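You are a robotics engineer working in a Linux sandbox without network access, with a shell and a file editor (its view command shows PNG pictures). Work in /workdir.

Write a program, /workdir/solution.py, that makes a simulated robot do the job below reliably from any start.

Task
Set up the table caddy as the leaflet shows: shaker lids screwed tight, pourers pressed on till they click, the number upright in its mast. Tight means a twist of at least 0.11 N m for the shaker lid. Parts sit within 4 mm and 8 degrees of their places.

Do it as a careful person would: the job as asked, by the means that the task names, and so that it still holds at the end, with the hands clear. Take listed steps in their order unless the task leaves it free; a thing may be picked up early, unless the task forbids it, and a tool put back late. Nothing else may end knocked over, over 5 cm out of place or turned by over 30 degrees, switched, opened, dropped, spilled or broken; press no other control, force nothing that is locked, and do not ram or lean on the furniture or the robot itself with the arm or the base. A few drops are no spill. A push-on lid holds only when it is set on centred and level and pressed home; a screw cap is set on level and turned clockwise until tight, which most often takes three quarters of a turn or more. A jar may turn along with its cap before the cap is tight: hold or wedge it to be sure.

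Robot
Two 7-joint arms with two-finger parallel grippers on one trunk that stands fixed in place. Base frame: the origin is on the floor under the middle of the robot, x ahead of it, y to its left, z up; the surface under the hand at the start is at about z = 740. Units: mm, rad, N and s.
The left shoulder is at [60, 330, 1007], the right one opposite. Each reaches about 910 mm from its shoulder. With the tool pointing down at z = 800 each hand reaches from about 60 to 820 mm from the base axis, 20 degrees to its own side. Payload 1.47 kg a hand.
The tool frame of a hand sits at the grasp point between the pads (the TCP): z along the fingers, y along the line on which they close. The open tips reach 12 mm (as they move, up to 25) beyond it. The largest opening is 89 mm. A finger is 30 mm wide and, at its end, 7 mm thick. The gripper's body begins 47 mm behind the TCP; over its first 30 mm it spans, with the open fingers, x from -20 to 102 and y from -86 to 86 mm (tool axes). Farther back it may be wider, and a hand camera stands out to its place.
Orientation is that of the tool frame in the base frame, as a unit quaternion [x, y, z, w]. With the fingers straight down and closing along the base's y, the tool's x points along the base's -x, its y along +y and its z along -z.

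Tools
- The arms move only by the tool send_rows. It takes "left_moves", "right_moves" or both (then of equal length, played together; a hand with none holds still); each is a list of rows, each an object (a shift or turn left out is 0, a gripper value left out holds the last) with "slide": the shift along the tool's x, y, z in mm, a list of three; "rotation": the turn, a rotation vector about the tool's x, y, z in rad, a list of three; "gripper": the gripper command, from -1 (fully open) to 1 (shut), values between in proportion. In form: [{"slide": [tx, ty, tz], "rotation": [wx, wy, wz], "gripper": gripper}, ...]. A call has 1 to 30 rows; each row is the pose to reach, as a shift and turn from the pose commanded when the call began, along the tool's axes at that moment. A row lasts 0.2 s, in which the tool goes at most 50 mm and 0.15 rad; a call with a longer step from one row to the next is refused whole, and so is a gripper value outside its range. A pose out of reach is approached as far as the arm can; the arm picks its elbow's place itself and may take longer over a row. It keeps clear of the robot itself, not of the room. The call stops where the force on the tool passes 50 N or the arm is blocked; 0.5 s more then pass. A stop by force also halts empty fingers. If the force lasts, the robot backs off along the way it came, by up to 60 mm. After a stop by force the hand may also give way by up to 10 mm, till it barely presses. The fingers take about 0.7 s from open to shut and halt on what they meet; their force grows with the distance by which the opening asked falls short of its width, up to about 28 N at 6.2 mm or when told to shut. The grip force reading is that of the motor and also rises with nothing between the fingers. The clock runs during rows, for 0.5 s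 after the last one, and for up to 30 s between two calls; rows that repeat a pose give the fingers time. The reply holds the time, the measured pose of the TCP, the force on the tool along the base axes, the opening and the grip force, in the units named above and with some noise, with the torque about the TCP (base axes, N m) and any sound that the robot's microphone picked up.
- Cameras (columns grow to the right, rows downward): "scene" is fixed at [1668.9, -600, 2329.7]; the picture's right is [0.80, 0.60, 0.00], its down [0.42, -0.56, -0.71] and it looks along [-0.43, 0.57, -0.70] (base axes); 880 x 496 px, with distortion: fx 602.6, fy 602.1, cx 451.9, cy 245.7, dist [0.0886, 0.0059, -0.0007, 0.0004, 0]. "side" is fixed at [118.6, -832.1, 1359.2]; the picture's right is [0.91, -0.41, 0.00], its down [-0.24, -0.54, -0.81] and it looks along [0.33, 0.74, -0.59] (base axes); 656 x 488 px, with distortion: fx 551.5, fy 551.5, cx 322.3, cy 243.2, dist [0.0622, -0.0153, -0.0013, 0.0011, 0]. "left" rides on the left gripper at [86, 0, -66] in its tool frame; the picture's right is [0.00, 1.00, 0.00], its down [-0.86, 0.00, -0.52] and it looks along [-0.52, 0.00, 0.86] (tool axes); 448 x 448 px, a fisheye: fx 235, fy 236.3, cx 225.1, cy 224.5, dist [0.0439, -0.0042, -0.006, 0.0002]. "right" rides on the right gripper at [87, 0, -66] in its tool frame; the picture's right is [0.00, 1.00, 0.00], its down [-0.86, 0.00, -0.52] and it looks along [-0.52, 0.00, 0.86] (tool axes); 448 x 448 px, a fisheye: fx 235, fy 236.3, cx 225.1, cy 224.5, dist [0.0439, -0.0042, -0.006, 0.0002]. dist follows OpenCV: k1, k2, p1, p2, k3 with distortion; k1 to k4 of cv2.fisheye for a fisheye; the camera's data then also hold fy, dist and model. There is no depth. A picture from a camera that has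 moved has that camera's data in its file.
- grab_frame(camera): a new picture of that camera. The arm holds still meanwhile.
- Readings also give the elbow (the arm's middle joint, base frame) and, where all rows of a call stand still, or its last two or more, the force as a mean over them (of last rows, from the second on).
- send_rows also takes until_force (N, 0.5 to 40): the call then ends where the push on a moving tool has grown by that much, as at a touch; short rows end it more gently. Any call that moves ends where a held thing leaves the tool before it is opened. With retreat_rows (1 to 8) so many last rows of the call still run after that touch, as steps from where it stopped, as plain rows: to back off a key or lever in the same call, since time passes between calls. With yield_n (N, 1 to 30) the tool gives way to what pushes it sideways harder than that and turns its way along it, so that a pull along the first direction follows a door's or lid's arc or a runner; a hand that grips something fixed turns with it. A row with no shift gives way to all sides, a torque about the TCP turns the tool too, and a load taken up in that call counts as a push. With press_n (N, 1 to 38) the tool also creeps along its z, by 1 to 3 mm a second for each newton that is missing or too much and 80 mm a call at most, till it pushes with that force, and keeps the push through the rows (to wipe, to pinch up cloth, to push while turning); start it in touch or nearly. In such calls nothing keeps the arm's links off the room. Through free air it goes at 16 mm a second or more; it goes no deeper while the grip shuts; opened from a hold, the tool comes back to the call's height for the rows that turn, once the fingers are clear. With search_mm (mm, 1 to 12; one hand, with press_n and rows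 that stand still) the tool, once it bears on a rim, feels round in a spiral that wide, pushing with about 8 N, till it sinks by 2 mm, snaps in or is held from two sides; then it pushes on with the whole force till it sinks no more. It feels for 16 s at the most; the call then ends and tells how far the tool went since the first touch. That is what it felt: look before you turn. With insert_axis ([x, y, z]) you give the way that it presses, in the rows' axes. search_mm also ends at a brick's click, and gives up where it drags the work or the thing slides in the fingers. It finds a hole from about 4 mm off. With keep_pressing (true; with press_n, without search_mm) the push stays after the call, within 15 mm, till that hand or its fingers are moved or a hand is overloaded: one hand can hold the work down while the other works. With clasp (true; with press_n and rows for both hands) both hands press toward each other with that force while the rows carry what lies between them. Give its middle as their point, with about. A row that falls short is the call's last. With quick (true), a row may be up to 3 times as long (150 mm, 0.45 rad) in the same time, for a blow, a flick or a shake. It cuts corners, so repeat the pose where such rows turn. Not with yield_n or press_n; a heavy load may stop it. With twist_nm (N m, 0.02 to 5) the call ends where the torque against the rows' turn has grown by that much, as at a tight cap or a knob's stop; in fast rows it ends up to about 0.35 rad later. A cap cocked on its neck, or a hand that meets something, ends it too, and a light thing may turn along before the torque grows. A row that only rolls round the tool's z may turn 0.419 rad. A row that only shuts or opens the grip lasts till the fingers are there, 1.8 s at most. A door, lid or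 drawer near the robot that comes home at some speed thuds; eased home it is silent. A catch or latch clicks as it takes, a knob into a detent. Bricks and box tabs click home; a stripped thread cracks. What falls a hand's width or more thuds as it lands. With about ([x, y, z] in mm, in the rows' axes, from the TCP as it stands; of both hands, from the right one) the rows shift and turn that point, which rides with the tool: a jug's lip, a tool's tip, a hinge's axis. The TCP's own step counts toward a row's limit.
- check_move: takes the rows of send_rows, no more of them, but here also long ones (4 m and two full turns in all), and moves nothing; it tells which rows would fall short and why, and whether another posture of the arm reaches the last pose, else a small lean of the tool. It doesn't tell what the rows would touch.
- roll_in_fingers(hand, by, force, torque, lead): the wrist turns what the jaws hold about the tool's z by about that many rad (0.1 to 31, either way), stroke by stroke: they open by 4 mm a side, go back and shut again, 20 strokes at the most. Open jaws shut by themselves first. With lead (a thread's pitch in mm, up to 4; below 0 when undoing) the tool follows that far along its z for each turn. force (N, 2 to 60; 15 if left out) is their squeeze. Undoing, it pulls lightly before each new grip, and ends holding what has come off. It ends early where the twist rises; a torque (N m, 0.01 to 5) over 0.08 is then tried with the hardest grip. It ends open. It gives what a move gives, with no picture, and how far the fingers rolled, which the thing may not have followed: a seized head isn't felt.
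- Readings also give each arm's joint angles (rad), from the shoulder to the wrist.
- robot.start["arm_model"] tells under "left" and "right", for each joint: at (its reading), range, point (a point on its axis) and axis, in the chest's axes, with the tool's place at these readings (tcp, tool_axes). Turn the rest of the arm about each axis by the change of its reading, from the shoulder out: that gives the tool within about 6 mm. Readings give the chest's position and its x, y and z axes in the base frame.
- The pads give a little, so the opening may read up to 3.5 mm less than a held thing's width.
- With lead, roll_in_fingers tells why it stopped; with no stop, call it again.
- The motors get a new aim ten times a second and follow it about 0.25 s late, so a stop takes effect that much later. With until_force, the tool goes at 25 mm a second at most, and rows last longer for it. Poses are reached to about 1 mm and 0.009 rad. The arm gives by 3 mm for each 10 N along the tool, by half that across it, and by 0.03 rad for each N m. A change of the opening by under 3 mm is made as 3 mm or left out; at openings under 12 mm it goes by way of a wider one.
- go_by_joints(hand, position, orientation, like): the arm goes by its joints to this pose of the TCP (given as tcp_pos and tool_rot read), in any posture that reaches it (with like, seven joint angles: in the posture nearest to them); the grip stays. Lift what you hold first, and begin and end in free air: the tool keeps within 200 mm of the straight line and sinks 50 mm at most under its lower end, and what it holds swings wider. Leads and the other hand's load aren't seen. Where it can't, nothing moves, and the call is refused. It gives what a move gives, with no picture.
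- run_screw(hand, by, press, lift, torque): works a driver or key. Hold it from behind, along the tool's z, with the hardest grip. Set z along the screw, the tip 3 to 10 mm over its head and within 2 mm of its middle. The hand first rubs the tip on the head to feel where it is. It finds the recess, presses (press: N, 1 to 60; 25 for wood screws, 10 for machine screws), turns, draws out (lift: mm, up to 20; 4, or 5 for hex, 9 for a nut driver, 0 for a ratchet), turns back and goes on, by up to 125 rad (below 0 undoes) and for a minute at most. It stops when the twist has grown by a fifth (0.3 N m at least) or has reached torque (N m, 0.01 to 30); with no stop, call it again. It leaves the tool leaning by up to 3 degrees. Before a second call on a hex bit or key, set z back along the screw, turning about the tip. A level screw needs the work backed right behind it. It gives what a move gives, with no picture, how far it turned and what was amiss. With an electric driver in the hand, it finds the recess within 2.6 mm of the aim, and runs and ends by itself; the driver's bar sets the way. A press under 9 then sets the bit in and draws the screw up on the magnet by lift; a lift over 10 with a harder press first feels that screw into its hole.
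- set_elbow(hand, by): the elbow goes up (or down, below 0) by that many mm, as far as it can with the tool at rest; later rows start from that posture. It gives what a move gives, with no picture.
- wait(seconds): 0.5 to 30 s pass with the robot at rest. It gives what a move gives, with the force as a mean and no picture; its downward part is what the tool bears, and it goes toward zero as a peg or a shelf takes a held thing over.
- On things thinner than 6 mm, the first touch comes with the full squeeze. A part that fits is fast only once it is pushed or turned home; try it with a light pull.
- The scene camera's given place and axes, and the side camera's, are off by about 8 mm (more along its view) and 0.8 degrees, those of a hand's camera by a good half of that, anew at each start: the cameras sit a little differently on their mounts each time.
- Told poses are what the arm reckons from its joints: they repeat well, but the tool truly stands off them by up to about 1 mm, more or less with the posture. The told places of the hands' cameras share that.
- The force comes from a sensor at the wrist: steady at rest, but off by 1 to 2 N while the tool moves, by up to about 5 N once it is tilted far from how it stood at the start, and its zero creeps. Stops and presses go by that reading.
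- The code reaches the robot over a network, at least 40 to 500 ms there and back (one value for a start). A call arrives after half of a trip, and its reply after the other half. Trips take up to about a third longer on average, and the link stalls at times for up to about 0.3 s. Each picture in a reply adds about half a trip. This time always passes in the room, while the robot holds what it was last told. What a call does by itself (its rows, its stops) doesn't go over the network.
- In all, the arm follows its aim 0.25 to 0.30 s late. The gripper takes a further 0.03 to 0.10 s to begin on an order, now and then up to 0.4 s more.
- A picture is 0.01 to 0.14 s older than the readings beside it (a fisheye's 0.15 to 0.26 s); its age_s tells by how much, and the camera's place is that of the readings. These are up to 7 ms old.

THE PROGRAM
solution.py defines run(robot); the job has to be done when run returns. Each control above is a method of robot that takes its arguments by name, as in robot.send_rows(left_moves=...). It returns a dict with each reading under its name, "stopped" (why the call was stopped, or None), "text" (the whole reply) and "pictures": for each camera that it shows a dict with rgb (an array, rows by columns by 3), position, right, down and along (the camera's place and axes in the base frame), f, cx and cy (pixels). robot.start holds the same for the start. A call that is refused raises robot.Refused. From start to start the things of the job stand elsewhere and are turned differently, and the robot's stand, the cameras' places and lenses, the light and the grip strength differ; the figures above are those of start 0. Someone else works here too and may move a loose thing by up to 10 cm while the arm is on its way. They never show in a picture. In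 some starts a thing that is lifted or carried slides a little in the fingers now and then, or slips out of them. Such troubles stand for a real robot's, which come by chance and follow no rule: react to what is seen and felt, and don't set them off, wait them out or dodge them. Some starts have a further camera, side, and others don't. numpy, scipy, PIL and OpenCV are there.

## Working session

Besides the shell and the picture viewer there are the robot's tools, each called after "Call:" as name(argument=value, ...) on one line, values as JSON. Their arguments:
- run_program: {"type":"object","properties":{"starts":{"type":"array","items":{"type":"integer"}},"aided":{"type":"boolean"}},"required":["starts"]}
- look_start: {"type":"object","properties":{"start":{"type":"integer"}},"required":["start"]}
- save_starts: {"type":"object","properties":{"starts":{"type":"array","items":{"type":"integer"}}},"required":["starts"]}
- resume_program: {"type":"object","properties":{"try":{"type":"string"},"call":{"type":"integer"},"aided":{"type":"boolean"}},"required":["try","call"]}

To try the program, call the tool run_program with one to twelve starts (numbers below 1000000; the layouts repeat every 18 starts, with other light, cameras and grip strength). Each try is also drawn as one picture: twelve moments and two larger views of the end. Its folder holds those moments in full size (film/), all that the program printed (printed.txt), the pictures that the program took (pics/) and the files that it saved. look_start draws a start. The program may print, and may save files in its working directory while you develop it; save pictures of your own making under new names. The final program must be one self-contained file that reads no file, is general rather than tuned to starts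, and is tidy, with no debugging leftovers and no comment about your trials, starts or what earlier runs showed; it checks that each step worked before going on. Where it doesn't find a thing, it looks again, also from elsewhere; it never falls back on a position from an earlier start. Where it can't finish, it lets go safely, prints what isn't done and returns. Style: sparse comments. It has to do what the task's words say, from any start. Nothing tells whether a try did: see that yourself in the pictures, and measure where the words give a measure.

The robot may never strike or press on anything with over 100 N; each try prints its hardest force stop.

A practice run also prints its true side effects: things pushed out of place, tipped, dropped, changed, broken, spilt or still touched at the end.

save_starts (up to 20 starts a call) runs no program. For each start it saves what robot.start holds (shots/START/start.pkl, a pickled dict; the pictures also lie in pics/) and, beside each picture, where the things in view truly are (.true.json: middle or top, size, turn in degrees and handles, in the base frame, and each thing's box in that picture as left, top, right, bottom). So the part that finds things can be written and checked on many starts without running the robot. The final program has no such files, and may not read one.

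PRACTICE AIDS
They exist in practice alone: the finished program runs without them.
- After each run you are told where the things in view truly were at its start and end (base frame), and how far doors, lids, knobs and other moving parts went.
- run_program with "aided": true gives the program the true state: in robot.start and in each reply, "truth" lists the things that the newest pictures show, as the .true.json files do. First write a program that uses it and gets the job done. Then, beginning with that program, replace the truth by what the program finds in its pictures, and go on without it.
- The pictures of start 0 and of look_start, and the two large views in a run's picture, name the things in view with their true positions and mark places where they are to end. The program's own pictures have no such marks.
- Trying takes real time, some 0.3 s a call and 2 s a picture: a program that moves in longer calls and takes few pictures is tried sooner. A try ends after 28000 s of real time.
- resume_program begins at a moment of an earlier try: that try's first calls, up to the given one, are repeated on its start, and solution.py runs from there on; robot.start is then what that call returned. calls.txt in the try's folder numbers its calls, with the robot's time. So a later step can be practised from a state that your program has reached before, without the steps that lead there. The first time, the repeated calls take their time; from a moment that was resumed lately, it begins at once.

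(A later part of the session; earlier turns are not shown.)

```bash
cd /workdir && ls src dev runs | head -120 && wc -l src/* && cat src/10_base.py src/20_view.py
```

```text
dev:
ba.py
build.py
cam.py
crops.py
data.py
e1.py
e10.py
e11.py
e12.py
e13.py
e14.py
e15.py
e16.py
e17.py
e18.py
e2.py
e3.py
e4.py
e5.py
e6.py
e7.py
e8.py
e9.py
ed.py
f.py
h.py
m1.py
m2.py
mounts.pkl
mounts_ba.pkl
moved.py
plot_layouts.py
survey.py
t_all.py
t_ba.py
t_cal.py
t_jar.py
t_lid.py
t_plan.py
t_rz.py
trace.py
xlib.py

runs:
002_start2
003_start0
004_start0
005_start0
006_start0
007_start0
008_start0
009_start0
010_start0
011_start0
012_start0
013_start0
014_start0
015_start0
016_start0
017_start0
018_start11
019_start0
019_start1
019_start2
019_start3
019_start4
019_start5
019_start6
019_start7
019_start8
020_start10
020_start12
020_start13
020_start14
020_start15
020_start16
020_start17
020_start29
020_start9
021_start0
022_start0
023_start0
023_start1
023_start2
024_start0
024_start1
024_start3

src:
10_base.py
20_view.py
25_fit.py
30_models.py
35_find.py
40_hand.py
50_scene.py
60_plan.py
70_moves.py
80_job.py
   51 src/10_base.py
  141 src/20_view.py
   79 src/25_fit.py
  143 src/30_models.py
  163 src/35_find.py
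  239 src/40_hand.py
  141 src/50_scene.py
  117 src/60_plan.py
  180 src/70_moves.py
  236 src/80_job.py
 1490 total
"""Sets up the table caddy: shakers, lids, cruets, pourers, mast and number card.

Lengths are in mm, angles in rad.  A tool pose is (x, y, z, yaw, lean): yaw is the way in which the
hand camera stands out, lean tips the fingers toward that side, and the jaws always close level.
"""
from dataclasses import dataclass, field, replace
from itertools import product

import cv2
import numpy as np
from scipy import ndimage
from scipy.optimize import least_squares
from scipy.spatial.transform import Rotation

PI = np.pi
DEG = PI / 180
TABLE = 740.0
OPEN = 88.8
UP = np.array([0.0, 0.0, 1.0])


class Trouble(Exception):
    """A step did not work out and may be tried again."""


class Lost(Trouble):
    def __init__(self, thing):
        super().__init__(f'the {thing.name} is not where it was')


def wrap(angle, period=2 * PI):
    return (angle + period / 2) % period - period / 2


def heading(yaw):
    return np.stack([np.cos(yaw), np.sin(yaw), np.zeros_like(yaw)], -1)


def axes(yaw, lean=0.0):
    """Tool axes as columns; works on arrays too."""
    yaw, lean = np.broadcast_arrays(np.asarray(yaw, float), np.asarray(lean, float))
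    ahead, c, s = heading(yaw), np.cos(lean)[..., None], np.sin(lean)[..., None]
    return np.stack([c * ahead + s * UP, heading(yaw - PI / 2), s * ahead - c * UP], -1)


def spin(yaw):
    return np.stack([heading(yaw), heading(yaw + PI / 2), UP], -1)


def raised(pose, by):
    return np.asarray(pose, float) + [0, 0, by, 0, 0]


# ---------------------------------------------------------------- pictures

def fingertip(opening):
    return np.sqrt(55 ** 2 - (opening / 2 - 9) ** 2) - 30


def finger_prisms(opening):
    """Corners of the convex pieces of both fingers, in tool axes."""
    pad = [(0, 0), (7.5, 0), (7.5, -38), (0, -38)]
    back = [(7, -12), (13, -12), (22, -42), (0, -52), (0, -38)]
    link = [(0, -45), (22, -38), (42, -54), (42, -76), (-12, -76)]
    return [np.array([(x, side * (opening / 2 + y), fingertip(opening) + z) for y, z in piece for x in (-15, 15)])
            for piece in (pad, back, link) for side in (-1, 1)]


class View:
    """A picture of a hand's fisheye, with the geometry to measure in it."""

    def __init__(self, picture, tcp, tool, opening, mount):
        self.rgb = picture['rgb'].astype(np.float32)
        self.white = np.ones(3, np.float32)
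        self.tcp, self.tool = tcp, tool
        frame = np.array([picture['right'], picture['down'], picture['along']], float).T
        self.told = np.array(picture['position'], float), Rotation.from_matrix(frame).as_matrix()
        self.focal = np.array([picture['f'], picture['fy']])
        self.centre = np.array([picture['cx'], picture['cy']])
        self.dist = np.array(picture['dist'])
        self.correct(mount)
        self.free = np.zeros(self.rgb.shape[:2], np.uint8)
        cv2.circle(self.free, tuple(self.centre.astype(int).tolist()), 236, 1, -1)
        self.free[:3] = self.free[:, :3] = self.free[:, -3:] = self.free[352:] = 0
        for corners in finger_prisms(opening):
            hull = cv2.convexHull(self.project(tcp + corners @ tool.T).astype(np.int32))
            cv2.fillConvexPoly(self.free, hull, 0)
            cv2.polylines(self.free, [hull], True, 0, 18)

    def correct(self, mount):
        """Applies the camera's mounting error: a shift in mm and a turn in hundredths of a rad."""
        place, frame = self.told
        self.eye = place + frame @ mount[:3]
        self.frame = frame @ Rotation.from_rotvec(mount[3:] / 100).as_matrix()

    def project(self, points):
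        q = (points - self.eye) @ self.frame
        off = np.hypot(q[..., 0], q[..., 1]) + 1e-9
        angle = np.minimum(np.arctan2(off, q[..., 2]), 1.45)
        bent = angle * np.polyval(np.r_[self.dist[::-1], 1], angle ** 2)
        return q[..., :2] * (bent / off)[..., None] * self.focal + self.centre

    def read(self, pixels):
        """Colours at these pixels, with the counter as white, and whether the gripper leaves them free."""
        grid = pixels.reshape(-1, pixels.shape[-2], 2).astype(np.float32)
        colour = cv2.remap(self.rgb, grid, None, cv2.INTER_CUBIC) / self.white
        free = cv2.remap(self.free, grid, None, cv2.INTER_NEAREST) > 0
        return np.maximum(colour, 0).reshape(*pixels.shape[:-1], 3), free.reshape(pixels.shape[:-1])

    def colours(self, points):
        return self.read(self.project(points))

    def counter_colours(self):
        x, y = np.meshgrid(*[np.arange(-240, 241, 12.0) + middle for middle in self.eye[:2] - 50 * self.tool[:2, 0]])
        colour, free = self.colours(np.dstack([x, y, np.full_like(x, TABLE)]))
        colour = colour[free] * self.white if free.any() else self.rgb.reshape(-1, 3)
        low, high = np.percentile(colour.sum(1), (50, 85))
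        return colour[(colour.sum(1) >= low) & (colour.sum(1) <= high)]

    def balance(self, tint):
        self.white = (tint * np.median(self.counter_colours() / tint)).astype(np.float32)


def ring(radius, z=0.0, centre=(0, 0), step=3.0):
    """Points and tangents of a level circle."""
    angle = np.linspace(0, 2 * PI, max(12, int(2 * PI * radius / step)), endpoint=False)
    return np.stack([np.array([*centre, z]) + radius * heading(angle), heading(angle + PI / 2)], 1)


def line(start, end, step=3.0):
    start, end = np.array(start, float), np.array(end, float)
    length = np.linalg.norm(end - start)
    count = max(2, int(length / step))
    points = start + np.outer((np.arange(count) + 0.5) / count, end - start)
    return np.stack([points, np.tile((end - start) / length, (count, 1))], 1)


def oblong(length, width, z=0.0, centre=(0, 0), step=3.0):
    corners = [(centre[0] + a * length / 2, centre[1] + b * width / 2, z)
               for a, b in ((1, 1), (-1, 1), (-1, -1), (1, -1))]
    return np.vstack([line(a, b, step) for a, b in zip(corners, corners[1:] + corners[:1])])


def placed(edges, position, frame):
    return edges @ frame.T + np.array([position, np.zeros(3)])


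class Plan:
    """The pictures laid over each other on a level plane; what lies in that plane stays sharp."""

    def __init__(self, views, z, low, high, step=2.0):
        self.z, self.step = z, step
        x, y = np.meshgrid(np.arange(low[0], high[0], step), np.arange(low[1], high[1], step))
        self.points = np.dstack([x, y, np.full_like(x, z)])
        colours, edges, weights = [], 0, []
        for view in views:
            colour, free = view.colours(self.points)
            rise = np.maximum(view.eye[2] - z, 1) / np.linalg.norm(self.points - view.eye, axis=2)
            weight = ndimage.minimum_filter(free, 5) * np.clip((rise - 0.45) / 0.35, 0, 1)
            smooth = cv2.GaussianBlur(np.log(colour + 0.15), (0, 0), 0.8)
            slope = np.gradient(smooth, axis=1) + 1j * np.gradient(smooth, axis=0)
            edges = edges + weight * (slope ** 2).sum(2) / ((np.abs(slope) ** 2).sum(2) + 0.05 ** 2)
            colours.append(colour)
            weights.append(weight)
        self.colours, self.weights = np.array(colours), np.array(weights, np.float32)
        self.edges = edges / (self.weights.sum(0) + 0.5)

    def share(self, test):
        """For each cell, the share of the pictures in which its colour passes the test."""
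        return (test(self.colours) * self.weights).sum(0) / (self.weights.sum(0) + 0.3)

    def stamp(self, points, values):
        size = int(np.abs(points[:, :2]).max() / self.step) + 2
        cells = np.round(points[:, :2] / self.step).astype(int) + size
        kernel = np.zeros((2 * size + 1, 2 * size + 1), np.float32)
        np.add.at(kernel, (cells[:, 1], cells[:, 0]), values / len(points))
        return kernel

    def mean(self, layer, points, values=1.0):
        return cv2.filter2D(layer.astype(np.float32), -1, self.stamp(points, values), borderType=cv2.BORDER_CONSTANT)

    def match(self, edges):
        """How well the edges in the plane follow this outline, for each place of it."""
        way = -(edges[:, 1, 0] + 1j * edges[:, 1, 1]) ** 2
        return self.mean(self.edges.real, edges[:, 0], way.real) + self.mean(self.edges.imag, edges[:, 0], way.imag)

    def peaks(self, score, count, apart):
        score = score.copy()
        for _ in range(count):
            cell = np.unravel_index(np.argmax(score), score.shape)
            yield cell, score[cell]
            score[np.linalg.norm(self.points - self.points[cell], axis=2) < apart] = -np.inf
```

```bash
cd /workdir && cat src/25_fit.py src/30_models.py
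```

```text
# ---------------------------------------------------------------- fitting outlines to pictures

class Trace:
    """The contrast across each point of an outline, within so many pixels of where it is expected."""

    STEP = 0.5

    def __init__(self, view, edges, reach, hidden=None):
        self.at = view.project(edges[:, 0])
        along = view.project(edges[:, 0] + edges[:, 1]) - self.at
        along /= np.linalg.norm(along, axis=1, keepdims=True) + 1e-9
        self.normal = along[:, ::-1] * [1, -1]
        self.offsets = np.arange(-reach, reach + 0.1, self.STEP)
        across = self.at[:, None] + self.offsets[:, None] * self.normal[:, None]
        colour, free = view.read(np.array([across + side * along[:, None] for side in (-1.5, 0, 1.5)]))
        colour = colour.mean(0)
        slope = ndimage.gaussian_filter1d(colour, 1.5, axis=1, order=1, mode='nearest') / self.STEP
        level = ndimage.gaussian_filter1d(colour.mean(2), 5, axis=1, mode='nearest') + 0.15
        self.size = np.linalg.norm(slope, axis=2)
        self.free = free[1] & ~hidden(edges[:, 0], view)[:, None] if hidden else free[1]
        self.strength = self.free * self.size / (self.size + 0.07 * level)
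        self.seen = self.free[:, len(self.offsets) // 2]

    def support(self, shifts):
        """Sum of the contrast met when the points are shifted by so many pixels (points by trials)."""
        ridge = self.strength - 0.6 * ndimage.uniform_filter1d(self.strength, 13, axis=1, mode='nearest')
        cells = np.clip(np.rint((shifts - self.offsets[0]) / self.STEP).astype(int), 0, len(self.offsets) - 1)
        return np.take_along_axis(np.where(self.free, ridge, 0.1), cells, 1).sum(0)

    def nearest(self, within):
        """Offset and weight of the best edge near each point."""
        left, here, right = self.size[:, :-2], self.size[:, 1:-1], self.size[:, 2:]
        nearness = np.clip(1 - (self.offsets[1:-1] / within) ** 2, 0, 1)
        merit = (here > left) * (here >= right) * self.strength[:, 1:-1] * nearness
        rows, best = np.arange(len(merit)), merit.argmax(1)
        left, here, right = left[rows, best], here[rows, best], right[rows, best]
        fraction = np.clip(0.5 * (left - right) / np.minimum(left - 2 * here + right, -1e-9), -1, 1)
        return self.offsets[best + 1] + fraction * self.STEP, merit[rows, best] ** 2


@dataclass
class Fit:
    values: np.ndarray
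    score: float
    seen: float
    position: np.ndarray
    frame: np.ndarray


def fit(views, shape, pose, start, span, hidden=None):
    """Moves a shape, standing at pose(values), onto the edges of the pictures, within start +- span."""
    values, span = np.array(start, float), np.array(span, float)

    def trace(reach=None):
        position, frame = pose(values)
        nudged = [pose(values + nudge) for nudge in np.diag(span / 100)]
        traces, slopes = [], []
        for view in views:
            local = shape((view.eye - position) @ frame)
            edges = placed(local, position, frame)
            moved = np.stack([view.project(p + local[:, 0] @ f.T) - view.project(edges[:, 0]) for p, f in nudged], 2) * 100
            wide = reach or min(np.ceil(np.percentile(np.linalg.norm(moved, axis=1).sum(1), 90)) + 4, 70)
            traces.append(Trace(view, edges, wide, hidden))
            slopes.append(np.einsum('nik,ni->nk', moved, traces[-1].normal))
        return traces, slopes

    traces, slopes = trace()
    counts = np.clip(np.percentile(np.abs(np.vstack(slopes)), 85, axis=0) / 0.7, 1, 12000 ** (1 / len(span)) / 2)
    trials = np.stack(np.meshgrid(*[np.linspace(-1, 1, 2 * int(n) + 1) for n in counts]), -1).reshape(-1, len(span))
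    values += span * trials[np.argmax(sum(t.support(s @ trials.T) for t, s in zip(traces, slopes)))]
    for within in (3.0, 2.0, 1.5, 1.5):
        traces, slopes = trace(6)
        offsets, weights = np.hstack([t.nearest(within) for t in traces])
        slope = np.vstack(slopes)
        values += span * np.linalg.solve(slope.T * weights @ slope + 2 * np.eye(len(span)), slope.T * weights @ offsets)
    seen = np.hstack([t.seen for t in traces])
    return Fit(values, np.sqrt(weights).sum() / max(seen.sum(), 15), seen.mean() * len(views), *pose(values))


# ---------------------------------------------------------------- shapes, each as the edges seen from an eye

CADDY_TOP = TABLE + 32
WELL_FLOOR = TABLE + 8
HOLDER_FLOOR = TABLE + 5
WELLS = {'cheese': (-68, -35), 'chili': (0, -35), 'herbs': (68, -35), 'oil': (-68, 37), 'vinegar': (68, 37)}
SHAKERS, CRUETS = ('cheese', 'chili', 'herbs'), ('oil', 'vinegar')
SOCKET = (0, 37)
CADDY_RIM = np.vstack([oblong(210, 140, 32, step=5), oblong(21, 13, 32, SOCKET)]
                      + [ring(25 if jar in SHAKERS else 22, 32, well, 4) for jar, well in WELLS.items()])
LID_HOLES = [(0, 0)] + [tuple(10.5 * heading(k * PI / 4)[:2]) for k in range(8)]


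def facing(edges, eye, side=1):
    return edges[side * np.einsum('ni,ni->n', np.cross(edges[:, 1], UP), eye - edges[:, 0]) > 0]


def silhouette(corners, eye, step=2.0):
    """Outline of the convex body with these corners."""
    rays = corners - eye
    along = rays.mean(0) / np.linalg.norm(rays.mean(0))
    across = np.linalg.svd(along[None])[2][1:]
    order = cv2.convexHull((rays @ across.T / (rays @ along)[:, None]).astype(np.float32), returnPoints=False)[:, 0]
    return np.vstack([line(a, b, step) for a, b in zip(corners[order], corners[np.roll(order, -1)])])


def round_body(*profile):
    return np.vstack([ring(radius, z)[:, 0] for radius, z in profile])


def block(length, width, low, high):
    return np.array([(a * length / 2, b * width / 2, z) for a in (-1, 1) for b in (-1, 1) for z in (low, high)])


def flanks(profile, eye):
    edges = silhouette(round_body(*profile), eye)
    return edges[np.abs(edges[:, 1, 2]) > 0.3]


def caddy_shape(eye):
    return np.vstack([CADDY_RIM, facing(oblong(210, 140, step=10), eye)])


def jar_shape(eye, filling, radius, low, high):
    """The surface of what is in a jar, and its label."""
    return np.vstack([ring(*filling, step=1.5), facing(ring(radius, low, step=2), eye), facing(ring(radius, high, step=2), eye),
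                      flanks([(radius, low), (radius, high)], eye)])


def shaker_shape(eye):
    return jar_shape(eye, (18.35, 66.5), 24.15, 22, 50)


def cruet_shape(eye):
    shoulder = [facing(ring(21, 71), eye, -1)] if eye[2] > 83 + 2 * np.hypot(*eye[:2]) else []
    return np.vstack([jar_shape(eye, (12.5, 83), 21.15, 33.6, 67.6)] + shoulder)


def lid_shape(eye):
    return np.vstack([ring(2.3, 18.3, hole) for hole in LID_HOLES] + [silhouette(round_body((23.5, 0), (23.5, 13), (22, 16), (15, 18)), eye, 3)])


def pourer_shape(eye):
    return np.vstack([silhouette(round_body((14.8, 0), (14.8, 16), (10, 20)), eye), flanks([(2.6, 24), (1.9, 42)], eye)])


def mast_shape(eye):
    post = silhouette(block(20, 12, 0, 123), eye, 3)
    return np.vstack([silhouette(block(68, 12, 123, 141), eye), post[post[:, 0, 2] < 121]])


def card_shape(eye):
    return silhouette(block(60, 3, 0, 62), eye, 1.5)


def holder_shape(eye):
    return np.vstack([oblong(160, 50, 22, step=4), facing(oblong(160, 50, step=8), eye)])


def standing(z, yaw=0.0):
    return lambda v: (np.array([v[0], v[1], z]), spin(v[2] if len(v) > 2 else yaw))


def lying(values):
    """A pourer on its side: the place of its cap and the way of its spout."""
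    spout = heading(values[2])
    return np.array([values[0], values[1], TABLE + 15]) - 8 * spout, np.stack([-UP, np.cross(spout, -UP), spout], 1)


def leaflet_shape(eye):
    return oblong(420, 300.7, step=8)[..., [0, 2, 1]] + [(0, 0, 150.3), (0, 0, 0)]


def leaning(values):
    """The leaflet's face: the middle of its lower edge and the way it runs."""
    return np.array([*values[:2], TABLE]), spin(values[2]) @ Rotation.from_rotvec([-28.2 * DEG, 0, 0]).as_matrix()


SHAPES = {'caddy': caddy_shape, 'shaker': shaker_shape, 'cruet': cruet_shape, 'lid': lid_shape, 'pourer': pourer_shape,
          'mast': mast_shape, 'card': card_shape, 'holder': holder_shape, 'leaflet': leaflet_shape}
# Upright prisms in a thing's own axes: half length, half width, corner radius, bottom, top.
SOLIDS = {'caddy': [(105, 70, 0, 0, 32)], 'shaker': [(24, 24, 24, 0, 57), (21, 21, 21, 57, 74)],
          'cruet': [(21, 21, 21, 0, 85), (13, 13, 13, 85, 107)], 'lid': [(23.5, 23.5, 23.5, 0, 18)],
          'pourer': [(15, 15, 15, 0, 19), (3, 3, 3, 19, 42)], 'mast': [(10, 6, 0, 0, 123), (34, 6, 0, 123, 141)],
          'card': [(30, 1.5, 0, 0, 62)], 'holder': [(80, 25, 0, 0, 22)], 'leaflet': [(210, 40, 0, -50, 301)],
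          'hand': [(90, 90, 90, -20, 300)]}
WIDTHS = {'shaker': 48, 'cruet': 41.5, 'lid': 46.7, 'pourer': 29.8, 'mast': 12, 'card': 3}
GRIP_HEIGHT = {'shaker': 51, 'cruet': 70, 'lid': 7, 'pourer': 8, 'mast': 130, 'card': 48}


@dataclass(eq=False)
class Thing:
    name: str
    kind: str
    position: np.ndarray
    frame: np.ndarray
    base: object = None
    fast: bool = False

    @property
    def upright(self):
        return self.frame[2, 2] > 0.7

    @property
    def yaw(self):
        way = self.frame[:, 0 if self.upright else 2]
        return np.arctan2(way[1], way[0])

    def point(self, x=0.0, y=0.0, z=0.0):
        return self.position + self.frame @ [x, y, z]

    def distance(self, points):
        local = (points - self.point(y=40 if self.kind == 'leaflet' else 0)) @ self.frame
        x, y, z = np.abs(local[..., 0]), np.abs(local[..., 1]), local[..., 2]
        distances = [beyond(beyond(x - length + radius, y - width + radius) - radius, np.maximum(low - z, z - high))
                     for length, width, radius, low, high in SOLIDS[self.kind]]
        return np.min(distances, 0)


def beyond(a, b):
    return np.sqrt(np.maximum(a, 0) ** 2 + np.maximum(b, 0) ** 2) + np.minimum(np.maximum(a, b), 0)
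```

```bash
cd /workdir && cat src/35_find.py
```

```text
# ---------------------------------------------------------------- finding things

def redness(colour):
    return np.log((colour[..., 0] + 0.05) / (colour[..., 1] + 0.05))


def yellowness(colour):
    return np.log((colour[..., 1] + 0.05) / (colour[..., 2] + 0.05))


def black(colour):
    return (colour.max(-1) < 0.45) & (np.abs(redness(colour)) < 0.2)


def nearest_views(views, point, count=5):
    """The closest pictures that show a point."""
    point = np.array(point, float)
    shown = [view for view in views if view.colours(point[None])[1].all()] or views
    return sorted(shown, key=lambda view: np.linalg.norm((view.eye - point) * [1, 1, 0.5]))[:count]


def jar_name(views, foot, kind):
    """Tells a jar by the colour of its side."""
    bands = ((20, 38), (20, 60), (17, 74)) if kind == 'cruet' else ((23, 26), (23, 42), (21, 52))
    samples = [np.ones((1, 3))]
    for view in views:
        side = [facing(ring(*band), view.eye - foot)[:, 0] for band in bands]
        colour, free = view.colours(foot + np.vstack(side + [70 * UP]))
        samples.append(colour[free])
    colour = np.median(np.vstack(samples), 0)
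    red, yellow, light = redness(colour), yellowness(colour), colour.mean()
    if kind == 'cruet':
        return 'oil' if yellow > 0.35 and red > 0 else 'vinegar' if red > 0.08 and light < 0.47 else None
    return 'chili' if red > 0.27 else 'herbs' if red < -0.06 else 'cheese' if light > 0.5 and yellow < 0.3 else None


def hole_depth(views, found):
    """How much darker a lid's holes are than the metal between them."""
    holes = np.array([(*hole, 18.3) for hole in LID_HOLES])
    around = holes + 4.2 * heading(np.arange(6) * PI / 3)[:, None]
    depths = []
    for view in views:
        colour, free = view.colours(found.position + np.vstack([holes[None], around]) @ found.frame.T)
        shade = np.log(colour.mean(2) + 0.1)
        depths += list((np.percentile(shade[1:], 30, axis=0) - shade[0])[free.all(0)])
    return np.percentile(depths, 35) if len(depths) > 5 else 0.0


def darkness(views, points):
    seen = [black(colour)[free] for colour, free in (view.colours(points) for view in views)]
    return np.hstack(seen).sum() / max(sum(map(len, seen)), 1)


def fit_lid(views, pose, start, span, hidden=None):
    """Fits a lid whose turn is the last of the values; the score includes the darkness of its holes."""
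    fits = [fit(views, lid_shape, pose, [*start, turn * DEG], [*span, 8 * DEG], hidden) for turn in (-15, 0, 15)]
    return max((replace(f, score=f.score + np.clip(hole_depth(views, f) - 0.15, -0.3, 0.15)) for f in fits), key=score_of)


def fit_pourer(views, place, span, hidden=None):
    fits = [fit(views, pourer_shape, lying, [*place, turn * PI / 4], (span, span, PI / 8), hidden) for turn in range(8)]
    best = fit(views, pourer_shape, lying, max(fits, key=score_of).values, (2, 2, 6 * DEG), hidden)
    dark = darkness(views, best.position + ring(7, 8)[:, 0] @ best.frame.T)
    past_tip = fit(views, lambda eye: flanks([(2.5, 50), (2.5, 75)], eye), lying, best.values, (1.5, 1.5, DEG), hidden)
    return replace(best, score=best.score + min(dark - 0.6, 0) + min(0.25 - past_tip.score, 0))


def score_of(found):
    return found.score


def best_turn(plan, yaws, score, count=1):
    scores = np.array([score(spin(yaw)) for yaw in yaws])
    return [np.r_[plan.points[cell][:2], yaws[scores[:, cell[0], cell[1]].argmax()]]
            for cell, _ in plan.peaks(scores.max(0), count, 40)]


def find_caddy(views, area):
    plan = Plan(views, CADDY_TOP, *area, 3.0)
    wood = plan.share(lambda c: (redness(c) > 0.12) & (redness(c) < 0.6) & (yellowness(c) > 0))
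    yellow = plan.share(lambda c: yellowness(c) > 0.4)
    inside = np.vstack([oblong(210 - 2 * k, 140 - 2 * k)[:, 0] for k in (5, 15, 30)])
    outside, tag = oblong(245, 175)[:, 0], line((-88, 4, 0), (-48, 4, 0))[:, 0]
    return best_turn(plan, np.arange(0, 360, 3) * DEG, lambda turn: (
        plan.match(CADDY_RIM @ turn.T) + 0.15 * plan.mean(yellow, tag @ turn.T)
        + 0.4 * (plan.mean(wood, inside @ turn.T) - plan.mean(wood, outside @ turn.T))))[0]


def find_holder(views, area, with_mast):
    """The holder's x axis runs from the mast to the card."""
    rim, card, head = (Plan(views, TABLE + z, *area) for z in (22, 67, 146))
    dark = head.share(black) * with_mast
    bar, around = oblong(60, 6, centre=(-45, 0))[:, 0], oblong(96, 40, centre=(-45, 0))[:, 0]
    places = best_turn(rim, np.arange(0, 360, 4) * DEG, lambda turn: (
        rim.match(oblong(160, 50) @ turn.T) + 0.5 * card.match(oblong(60, 3, centre=(40, 0)) @ turn.T)
        + 0.5 * (head.mean(dark, bar @ turn.T) - head.mean(dark, around @ turn.T))))
    return fit(nearest_views(views, [*places[0][:2], TABLE]), holder_shape, standing(TABLE), places[0], (6, 6, 4 * DEG))


def find_leaflet(views, area):
    plan = Plan(views, TABLE, *area, 4.0)
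    paper = plan.share(lambda c: (yellowness(c) < -0.05) & (c.mean(-1) > 0.55))
    edge, behind, before = (line((-200, y, 0), (200, y, 0)) for y in (0, 20, -20))
    ends = np.vstack([line((x, 10, 0), (x, 40, 0))[:, 0] for x in (-225, 225)])
    places = best_turn(plan, np.arange(-120, -59, 2) * DEG, lambda turn: (
        plan.match(edge @ turn.T) + plan.mean(paper, behind[:, 0] @ turn.T) - plan.mean(paper, before[:, 0] @ turn.T)
        - 0.2 * plan.mean(paper, ends @ turn.T)), 3)
    return max((fit(views, leaflet_shape, leaning, place, (8, 30, 2 * DEG)) for place in places), key=score_of)


def find_loose(views, area, kind, taken):
    """Jars, lids or pourers on the counter as (name, fit), best first; taken tells which places other things fill."""
    plan = Plan(views, TABLE + (66.4 if kind in ('shaker', 'cruet') else 15), *area)
    if kind == 'cruet':
        score = (plan.match(ring(21.1)) + Plan(views, TABLE + 83, *area).match(ring(12.4))) / 2
    elif kind == 'pourer':
        light = plan.share(lambda c: c.mean(-1) > 0.5)
        score = plan.mean(plan.share(black), round_body((2, 0), (5, 0), (8, 0))) + plan.mean(light, ring(28)[:, 0]) - 1
    else:
        score = plan.match(ring(18.3 if kind == 'shaker' else 22.7))
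    found = []
    for cell, strength in plan.peaks(np.where(taken(plan.points), -1, score), 7, 30):
        place, name = plan.points[cell][:2], kind
        near = nearest_views(views, plan.points[cell], 4)
        if kind == 'lid':
            best = fit_lid(near[:3], standing(TABLE), place, (4, 4))
        elif kind == 'pourer':
            best = fit_pourer(near, place, 5)
        else:
            best = fit(near, SHAPES[kind], standing(TABLE), place, (6, 6))
            name = jar_name(near, best.position, kind)
        found.append((name, replace(best, score=0.7 * best.score + 0.3 * strength)))
    return sorted(found, key=lambda entry: -entry[1].score)


def calibrate(views, caddy):
    """One camera's mounting error from its pictures of the caddy, with the caddy's place and each picture's misfit."""
    mount, pose = np.zeros(6), standing(TABLE)
    for view in views:
        view.correct(mount)
    places = [fit([view], caddy_shape, pose, caddy, (18, 18, 3 * DEG)).values for view in views]
    for within in (3.0, 2.0, 1.5):
        marks = []
        for view, (position, frame) in zip(views, map(pose, places)):
            local = caddy_shape((view.eye - position) @ frame)
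            trace = Trace(view, placed(local, position, frame), 6)
            offsets, weights = trace.nearest(within)
            marks.append((local[:, 0], trace.at + offsets[:, None] * trace.normal, trace.normal * np.sqrt(weights)[:, None]))

        def misfits(values):
            position, frame = pose(values[:3])
            for view, (points, pixels, normals) in zip(views, marks):
                view.correct(values[3:])
                yield ((view.project(position + points @ frame.T) - pixels) * normals).sum(1)

        solved = least_squares(lambda v: np.hstack([*misfits(v), v[3:] / [8, 8, 8, 1.4, 1.4, 1.4]]),
                               np.r_[caddy, mount], loss='soft_l1', f_scale=0.2, x_scale=[1, 1, 0.01] + [1] * 6).x
        caddy, mount = solved[:3], solved[3:]
        left_over = [np.sqrt((m ** 2).sum() / max((mark[2] ** 2).sum(), 1)) for m, mark in zip(misfits(solved), marks)]
        places = [caddy] * len(views)
    return mount, caddy, left_over
```

```bash
cd /workdir && cat src/40_hand.py src/50_scene.py
```

```text
# ---------------------------------------------------------------- an arm with its gripper

def gripper_balls(opening):
    """Centres and radii of balls that cover the gripper, in tool axes."""
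    finger = ([(x, 3.7, z, 4) for x in (-11, 0, 11) for z in (-4, -11)] + [(x, 6.5, z, 7) for x in (-8, 8) for z in (-19, -30)]
              + [(x, 12, -42, 12) for x in (-4, 4)] + [(0, 26, -62, 17)])
    body = ([(0, y, -64, 21) for y in (-30, 0, 30)] + [(0, y, -100, 38) for y in (-22, 22)]
            + [(0, 0, z, 46) for z in (-135, -172, -210, -247)] + [(-42, 0, -118, 26)]
            + [(84, y, -66, 21) for y in (-10, 10)] + [(72, 0, -95, 22), (52, 0, -125, 26)])
    return np.array([(x, side * (opening / 2 + y), fingertip(opening) + z, radius)
                     for x, y, z, radius in finger for side in (-1, 1)] + body)


def load_balls(kind, hold):
    """Points that cover a held thing, as balls in tool axes."""
    points = np.vstack([oblong(2 * length, 2 * width, z, step=12)[:, 0] if radius == 0 else ring(radius, z, step=12)[:, 0]
                        for length, width, radius, low, high in SOLIDS[kind] for z in (low, (low + high) / 2)])
    return np.c_[hold[0] + points @ hold[1].T, np.zeros(len(points))]


def unit(vectors):
    return vectors / (np.linalg.norm(vectors, axis=-1, keepdims=True) + 1e-9)


def dot(a, b):
    return (a * b).sum(-1)


def between(start, end, step=40.0, turn=0.13):
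    """Evenly spaced poses after start, up to end."""
    start, end = np.asarray(start, float), np.asarray(end, float)
    count = int(max(np.linalg.norm(end[:3] - start[:3]) / step, np.linalg.norm(end[3:] - start[3:]) / turn)) + 1
    return list(np.linspace(start, end, count + 1)[1:])


class Hand:
    def __init__(self, robot, name):
        self.robot, self.name, self.reply = robot, name, robot.start
        self.side = 1 if name == 'left' else -1
        self.shoulder = np.array(robot.start['chest position']) + [60, 330 * self.side, 0]
        self.mount, self.tint = np.zeros(6), None
        self.held, self.hold = None, None
        self.aim, self.clicks = (self.tcp, self.tool), 0

    def reading(self, key):
        return np.array(self.reply[f'{self.name}_{key}'], float)

    @property
    def tcp(self):
        return self.reading('tcp_pos')

    @property
    def tool(self):
        return Rotation.from_quat(self.reading('tool_rot')).as_matrix()

    @property
    def opening(self):
        return float(np.clip(self.reading('grip_width'), 0, OPEN))

    @property
    def force(self):
        return self.reading('mean force' if f'{self.name}_mean force' in self.reply else 'ft_force')

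    @property
    def wrench(self):
        return np.r_[self.force, self.reading('wrist_torque')]

    @property
    def pose(self):
        tool = self.tool
        return np.r_[self.tcp, np.arctan2(tool[0, 1], -tool[1, 1]), np.arctan2(tool[2, 0], -tool[2, 2])]

    @property
    def roll(self):
        return self.side * self.reading('joint angles')[6]

    def rows(self, poses):
        origin, tool = self.aim
        rows, last = [], np.zeros(3)
        for pose in poses:
            turn = Rotation.from_matrix(tool.T @ axes(*pose[3:])).as_rotvec()
            last = min(turn, turn - 2 * PI * unit(turn), key=lambda vector: np.linalg.norm(vector - last))
            rows.append({'slide': ((pose[:3] - origin) @ tool).tolist(), 'rotation': last.tolist()})
        return rows

    def call(self, rows, **options):
        """Plays rows; returns why they were stopped, if they were."""
        self.reply = self.robot.send_rows(**{f'{self.name}_moves': rows}, **options)
        stopped = self.reply['stopped'] or ''
        if stopped or 'press_n' in options or any('out of reach' in key for key in self.reply):
            self.aim = self.tcp, self.tool
        elif 'slide' in rows[-1]:
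            origin, tool = self.aim
            self.aim = origin + tool @ rows[-1]['slide'], tool @ Rotation.from_rotvec(rows[-1]['rotation']).as_matrix()
        self.clicks += 'snap' in str(self.reply.get('heard'))
        if self.held:
            thing, width = self.held, WIDTHS[self.held.kind]
            thing.position, thing.frame = self.tcp + self.tool @ self.hold[0], self.tool @ self.hold[1]
            if self.opening < max(width - 4, 0.4 * width) or 'left the tool' in stopped:
                self.held = None
                raise Lost(thing)
        return stopped

    def follow(self, poses, **options):
        for first in range(0, len(poses), 20):
            part = list(poses[first:first + 20])
            stopped = self.call(self.rows(part + part[-1:] * 2), **options)
            if stopped:
                return stopped
            if np.linalg.norm(self.aim[0] - part[-1][:3]) > 8 or np.abs(self.aim[1] - axes(*part[-1][3:])).max() > 0.08:
                return 'out of reach'
        return None

    def near(self, pose):
        """The present pose, with its yaw counted from the side of this one."""
        here = self.pose
        here[3] = pose[3] + wrap(here[3] - pose[3])
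        return here

    def line_to(self, pose, step=30.0, **options):
        return self.follow(between(self.near(pose), pose, step), **options)

    def move(self, pose, step=30.0, **options):
        stopped = self.line_to(pose, step, **options)
        if stopped:
            raise Trouble(f'the {self.name} hand was stopped: {stopped}')

    def grip(self, opening):
        self.call([{'gripper': 1 - 2 * opening / OPEN}])
        if abs(self.opening - opening) > 2:
            self.call([{}] * 2)

    def look(self):
        if np.linalg.norm(self.aim[0] - self.tcp) > 1.2:
            self.aim = self.tcp, self.tool
        view = View(self.robot.grab_frame(camera=self.name)['pictures'][self.name], self.tcp, self.tool, self.opening, self.mount)
        colours = view.counter_colours()
        view.balance(np.median(unit(colours), 0) if self.tint is None else self.tint)
        return view

    def calibrate(self, views, caddy):
        tint = np.median(unit(np.vstack([view.counter_colours() for view in views])), 0)
        for view in views:
            view.balance(tint)
        mount, caddy, misfits = calibrate(views, caddy)
        if max(misfits) > 0.7:
            raise Trouble('the pictures of the caddy do not agree')
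        self.mount, self.tint = mount, tint
        return caddy

    def can_follow(self, poses):
        try:
            return 'fall short' not in self.robot.check_move(**{f'{self.name}_moves': self.rows(poses)})['text']
        except self.robot.Refused:
            return False

    def posture(self, poses):
        """Spare reach, bend of the wrist, roll of the last joint and balls along the forearm, with the elbow up."""
        tool = axes(poses[..., 3], poses[..., 4])
        along = tool[..., 2]
        flange = poses[..., :3] - 247 * along - self.shoulder
        outward = unit(flange - dot(flange, along)[..., None] * along)
        wrist = flange - 76 * outward
        stretch = np.linalg.norm(wrist, axis=-1)
        corner = np.arccos(np.clip((stretch ** 2 + 351.2 ** 2 - 297.7 ** 2) / (2 * 351.2 * stretch), -1, 1))
        bend = np.arctan2(-dot(wrist, along), dot(wrist, outward)) + 77.25 * DEG - corner
        roll = np.arctan2(dot(outward, tool[..., 1]), dot(outward, tool[..., 0]))
        back = unit(-wrist)
        forearm = np.cos(corner)[..., None] * back + np.sin(corner)[..., None] * unit(UP - back[..., 2:] * back)
        return 649 - stretch, bend, roll, self.shoulder + wrist[..., None, :] + forearm[..., None, :] * [[0], [70], [140]]

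    def strain(self, poses):
        """How awkward poses are for the arm; infinite where they are out of its reach."""
        spare, bend, roll, _ = self.posture(poses)
        cost = (3 * np.exp(-np.maximum(spare, 0) / 25) + 6 * np.maximum(0.65 - bend, 0) + 3 * np.maximum(bend - 2.1, 0)
                + 1.5 * np.maximum(np.abs(roll) - 1.6, 0) ** 2 + np.maximum(spare - 420, 0) / 25)
        return np.where((spare > 6) & (bend > 0.25) & (bend < 2.7) & (np.abs(roll) < 2.8), cost, np.inf)

    def gaps(self, poses, things, opening, load=None):
        """For each pose, how far the hand and its load stay from each thing and, last, from the counter."""
        balls = gripper_balls(opening) if load is None else np.vstack([gripper_balls(opening), load])
        centres = poses[..., None, :3] + np.einsum('...ij,nj->...ni', axes(poses[..., 3], poses[..., 4]), balls[:, :3])
        centres = np.concatenate([centres, self.posture(poses)[3]], -2).astype(np.float32)
        radii = np.r_[balls[:, 3], 55, 55, 55]
        return np.stack([(thing.distance(centres) - radii).min(-1) for thing in things]
                        + [(centres[..., 2] - radii).min(-1) - TABLE], -1)

    def routes(self, start, goal, things, opening, load, margin, roll=None):
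        """Ways from start to goal that rise over all things in between, the best first."""
        found = []
        roll = self.posture(start)[2] if roll is None else roll
        for turn, level in product((0, -2 * PI, 2 * PI), (False, True)):
            end = np.r_[goal[:3], start[3] + wrap(goal[3] - start[3]) + turn, goal[4]]
            stops = [start, end]
            if level:
                stops[1:1] = [np.r_[0.8 * a[:3] + 0.2 * b[:3], a[3], 0] for a, b in ((start, end), (end, start))]
            straight = np.array([start] + [pose for a, b in zip(stops, stops[1:]) for pose in between(a, b, 28)])
            share = np.linspace(0, 1, len(straight))
            for pull in (0, 70, 150, 240):
                path = straight - np.outer(np.sin(PI * share) * pull, [1, 0, 0, 0, 0])
                rolls = np.unwrap(self.posture(path)[2])
                rolls += roll + wrap(rolls[0] - roll) - rolls[0]
                if np.abs(rolls).max() > max(2.9, abs(rolls[0]) + 0.05) or path[:, 0].min() < min(start[0], goal[0], 280) - 1:
                    continue
                lifts = np.arange(0, 300, 12.0)
                tight = self.gaps(path[:, None] + np.outer(lifts, [0, 0, 1, 0, 0]), things, opening, load).min(-1) < margin
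                floor = path[:, 2] + np.where(tight, lifts + 12, 0).max(1)
                floor = (floor - 14 * np.maximum(np.abs(share - share[:, None]) * (len(share) - 1) - 1, 0)).max(1)
                path[:, 2] = np.minimum(np.maximum.accumulate(floor), np.maximum.accumulate(floor[::-1])[::-1])
                spare, bend, _, _ = self.posture(path)
                if not tight[:, -1].any() and spare.min() > 0 and bend.min() > min(0.15, bend[0] - 0.02):
                    strain = 60 * np.exp(-spare.min() / 20) + 60 * max(0.4 - bend.min(), 0)
                    found.append((path[:, 2].mean() + 0.25 * pull + 20 * level + strain, path))
                    if path[:, 2].max() < max(start[2], goal[2]) + 60 and spare.min() > 30 and bend.min() > 0.4:
                        break
        return [path for _, path in sorted(found, key=lambda entry: entry[0])]

    def travel(self, goal, things):
        """Goes to a pose: straight up, across above everything on the way, and straight down."""
        load = load_balls(self.held.kind, self.hold) if self.held else None
        for margin in (22, 12) if self.held else (40, 22, 12):
            for path in self.routes(self.pose, goal, things, self.opening, load, margin, self.roll):
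                if not self.can_follow(sparse(path) + [goal]):
                    continue
                if path[0, 2] > self.tcp[2] + 4:
                    self.move(path[0])
                stopped = self.follow([pose for a, b in zip(path, path[1:]) for pose in between(a, b, 45, 0.135)])
                if stopped:
                    raise Trouble(f'the {self.name} hand was stopped: {stopped}')
                if path[-1, 2] > goal[2] + 1:
                    self.move(goal, 30 if path[-1, 2] > goal[2] + 150 else 5, until_force=12)
                return
        raise Trouble(f'the {self.name} hand has no way there')


def sparse(path, count=10):
    return list(path[np.unique(np.linspace(0, len(path) - 1, count).round().astype(int))])


# ---------------------------------------------------------------- what stands where

COUNTER = ((190, -700), (980, 480))
PARTS = {'shaker': SHAKERS, 'cruet': CRUETS, 'mast': ['mast'], 'card': ['card'], 'lid': ['lid'] * 3, 'pourer': ['pourer'] * 2}
SURE = {'caddy': 0.5, 'holder': 0.33, 'shaker': 0.36, 'cruet': 0.36, 'lid': 0.4, 'pourer': 0.42, 'mast': 0.36, 'card': 0.36}


class Scene:
    def __init__(self):
        self.things = []
        self.counter = None

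    def __getitem__(self, name):
        return next(thing for thing in self.things if thing.name == name)

    def add(self, name, kind, found, base=None):
        self.things.append(Thing(name, kind, found.position, found.frame, base))
        return self.things[-1]

    def loose(self, kind):
        return [thing for thing in self.things if thing.kind == kind and thing.base is None]

    def on(self, base):
        return [thing for thing in self.things if thing.base is base]

    def but(self, *these):
        return [thing for thing in self.things if thing not in these]

    def shift(self, thing, position, frame):
        """Moves a thing along with all that rests in it."""
        turn = frame @ thing.frame.T
        for other in self.on(thing):
            self.shift(other, position + turn @ (other.position - thing.position), turn @ other.frame)
        thing.position, thing.frame = position, frame

    def taken(self, *but):
        def test(points):
            low = points * [1, 1, 0] + (TABLE + 10) * UP
            return np.min([thing.distance(low) for thing in self.but(*but)], 0) < 8
        return test

    def hidden(self, thing):
        """A test for the points of a thing that others cover in a picture."""
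        def test(points, view):
            rays = points[:, None] + unit(view.eye - points)[:, None] * np.arange(8, 190, 4.0)[:, None]
            covered = np.zeros(len(points), bool)
            for other in self.but(thing):
                if other.distance(rays[::6, ::4]).min() < 30:
                    covered |= (other.distance(rays) < 1.5).any(1)
            return covered
        return test

    def track(self, thing, views, span, yaw=0.0, start=None):
        """Fits a thing near where it is taken to be; span gives the shifts and turns allowed, in level axes with this yaw."""
        ways, basis, start = np.flatnonzero(span), spin(yaw), start or thing
        pivot = start.position + start.frame[:, 2] * GRIP_HEIGHT.get(thing.kind, 0)

        def pose(values):
            six = np.zeros(6)
            six[ways] = values
            turn = Rotation.from_rotvec(basis @ six[3:]).as_matrix()
            return pivot + basis @ six[:3] + turn @ (start.position - pivot), turn @ start.frame

        span = (np.array(span) * [1, 1, 1, DEG, DEG, DEG])[ways]
        if thing.kind == 'lid' and ways[-1] == 5:
            return fit_lid(views, pose, np.zeros(len(ways) - 1), span[:-1], self.hidden(thing))
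        return fit(views, SHAPES[thing.kind], pose, np.zeros(len(ways)), span, self.hidden(thing))

    def measure(self, thing, views, reach=12):
        turn = {'shaker': 0, 'cruet': 0, 'caddy': 4, 'holder': 4, 'pourer': 12}.get(thing.kind, 6)
        found = self.track(thing, views, (reach, reach, 0, 0, 0, turn))
        if found.score < SURE[thing.kind] or found.seen < 0.15:
            raise Lost(thing)
        self.shift(thing, found.position, found.frame)

    def sight(self, thing, view):
        """Where a thing appears in this very picture; its height is left free so that the camera's errors drop out."""
        self.measure(thing, [view], 12 if thing.kind == 'caddy' else 5)
        found = self.track(thing, [view], (1.5, 1.5, 2, 0.5, 0.5, 0.5) if thing.kind == 'caddy' else (1.5, 1.5, 2, 0, 0, 0))
        return replace(thing, position=found.position, frame=found.frame)

    def measure_held(self, hand, view):
        """Finds how the held thing has slid in the fingers; it counts as tipped only where that fits clearly better."""
        thing, yaw, fits = hand.held, hand.pose[3], []
        for tip in 0, 8:
            rough = self.track(thing, [view], (6, 0, 10, 0, tip, 0), yaw)
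            fits.append(self.track(thing, [view], (1.5, 2, 1.5, 0, tip / 4, 0), yaw, rough))
        found = fits[int(fits[1].score > fits[0].score + 0.06)]
        if found.score < SURE[thing.kind]:
            raise Trouble(f'the {thing.name} is not seen well in the hand')
        thing.position, thing.frame = found.position, found.frame
        hand.hold = (thing.position - hand.tcp) @ hand.tool, hand.tool.T @ thing.frame

    def put(self, name, found):
        if not any(thing.name == name for thing in self.things):
            self.add(name, name, found)
        self.shift(self[name], found.position, found.frame)
        return self[name]

    def shown(self, thing, views):
        """How well the pictures show a thing in its place."""
        near = nearest_views(views, thing.point(z=GRIP_HEIGHT[thing.kind]), 4)
        found = self.track(thing, near, (4, 4, 0, 0, 0, 0 if thing.kind in ('shaker', 'cruet', 'pourer') else 4))
        return found.score if np.linalg.norm(found.position - thing.position) < 6 else 0.0

    def take_stock(self, views, caddy, held):
        """Finds all things anew, save the held ones; returns the names of those not found."""
        first = not self.things
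        self.things = [thing for thing in self.things if thing.base or thing in held or thing.kind not in WIDTHS]
        self.put('caddy', caddy)
        self.put('leaflet', find_leaflet(views, ((480, -400), (1000, 450))))
        holder = self.put('holder', find_holder(views, COUNTER, first or self['holder'] in [thing.base for thing in self.things]))
        for kind, offset in [('mast', -45), ('card', 40)] * first:
            self.things.append(Thing(kind, kind, holder.point(offset, 0, 5), holder.frame, holder))
        doubtful = [thing for thing in self.things if thing.base and not self.on(thing) and self.shown(thing, views) < 0.3]
        missing = []
        for kind, names in PARTS.items():
            names = list(names)
            for thing in self.but(*doubtful):
                if thing.kind == kind:
                    names.remove(thing.name)
            for name, found in find_loose(views, COUNTER, kind, self.taken()) if names and kind not in ('mast', 'card') else []:
                if name in names and found.score > 0.33:
                    names.remove(name)
                    self.things = self.but(*[thing for thing in doubtful if thing.name == name and thing in self.things][:1])
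                    self.add(name, kind, found)
            missing += names
        return missing

    def free_spots(self, thing, near):
        """Places between the things as they first stood, and so on the counter: roomy ones, spread out, near a point."""
        spots = np.array([(x, y, TABLE) for x in range(250, 800, 35) for y in range(-500, 300, 35)
                          if cv2.pointPolygonTest(self.counter, (x, y), True) > 10], float)
        room = np.min([other.distance(spots + 12 * UP) for other in self.but(thing)], 0)
        chosen = []
        for index in np.argsort(np.linalg.norm(spots - near, axis=1) / 8 - np.minimum(room, 100)):
            if room[index] > 42 and len(chosen) < 12 and all(np.linalg.norm(spots[index] - spot) > 60 for spot in chosen):
                chosen.append(spots[index])
        return chosen
```

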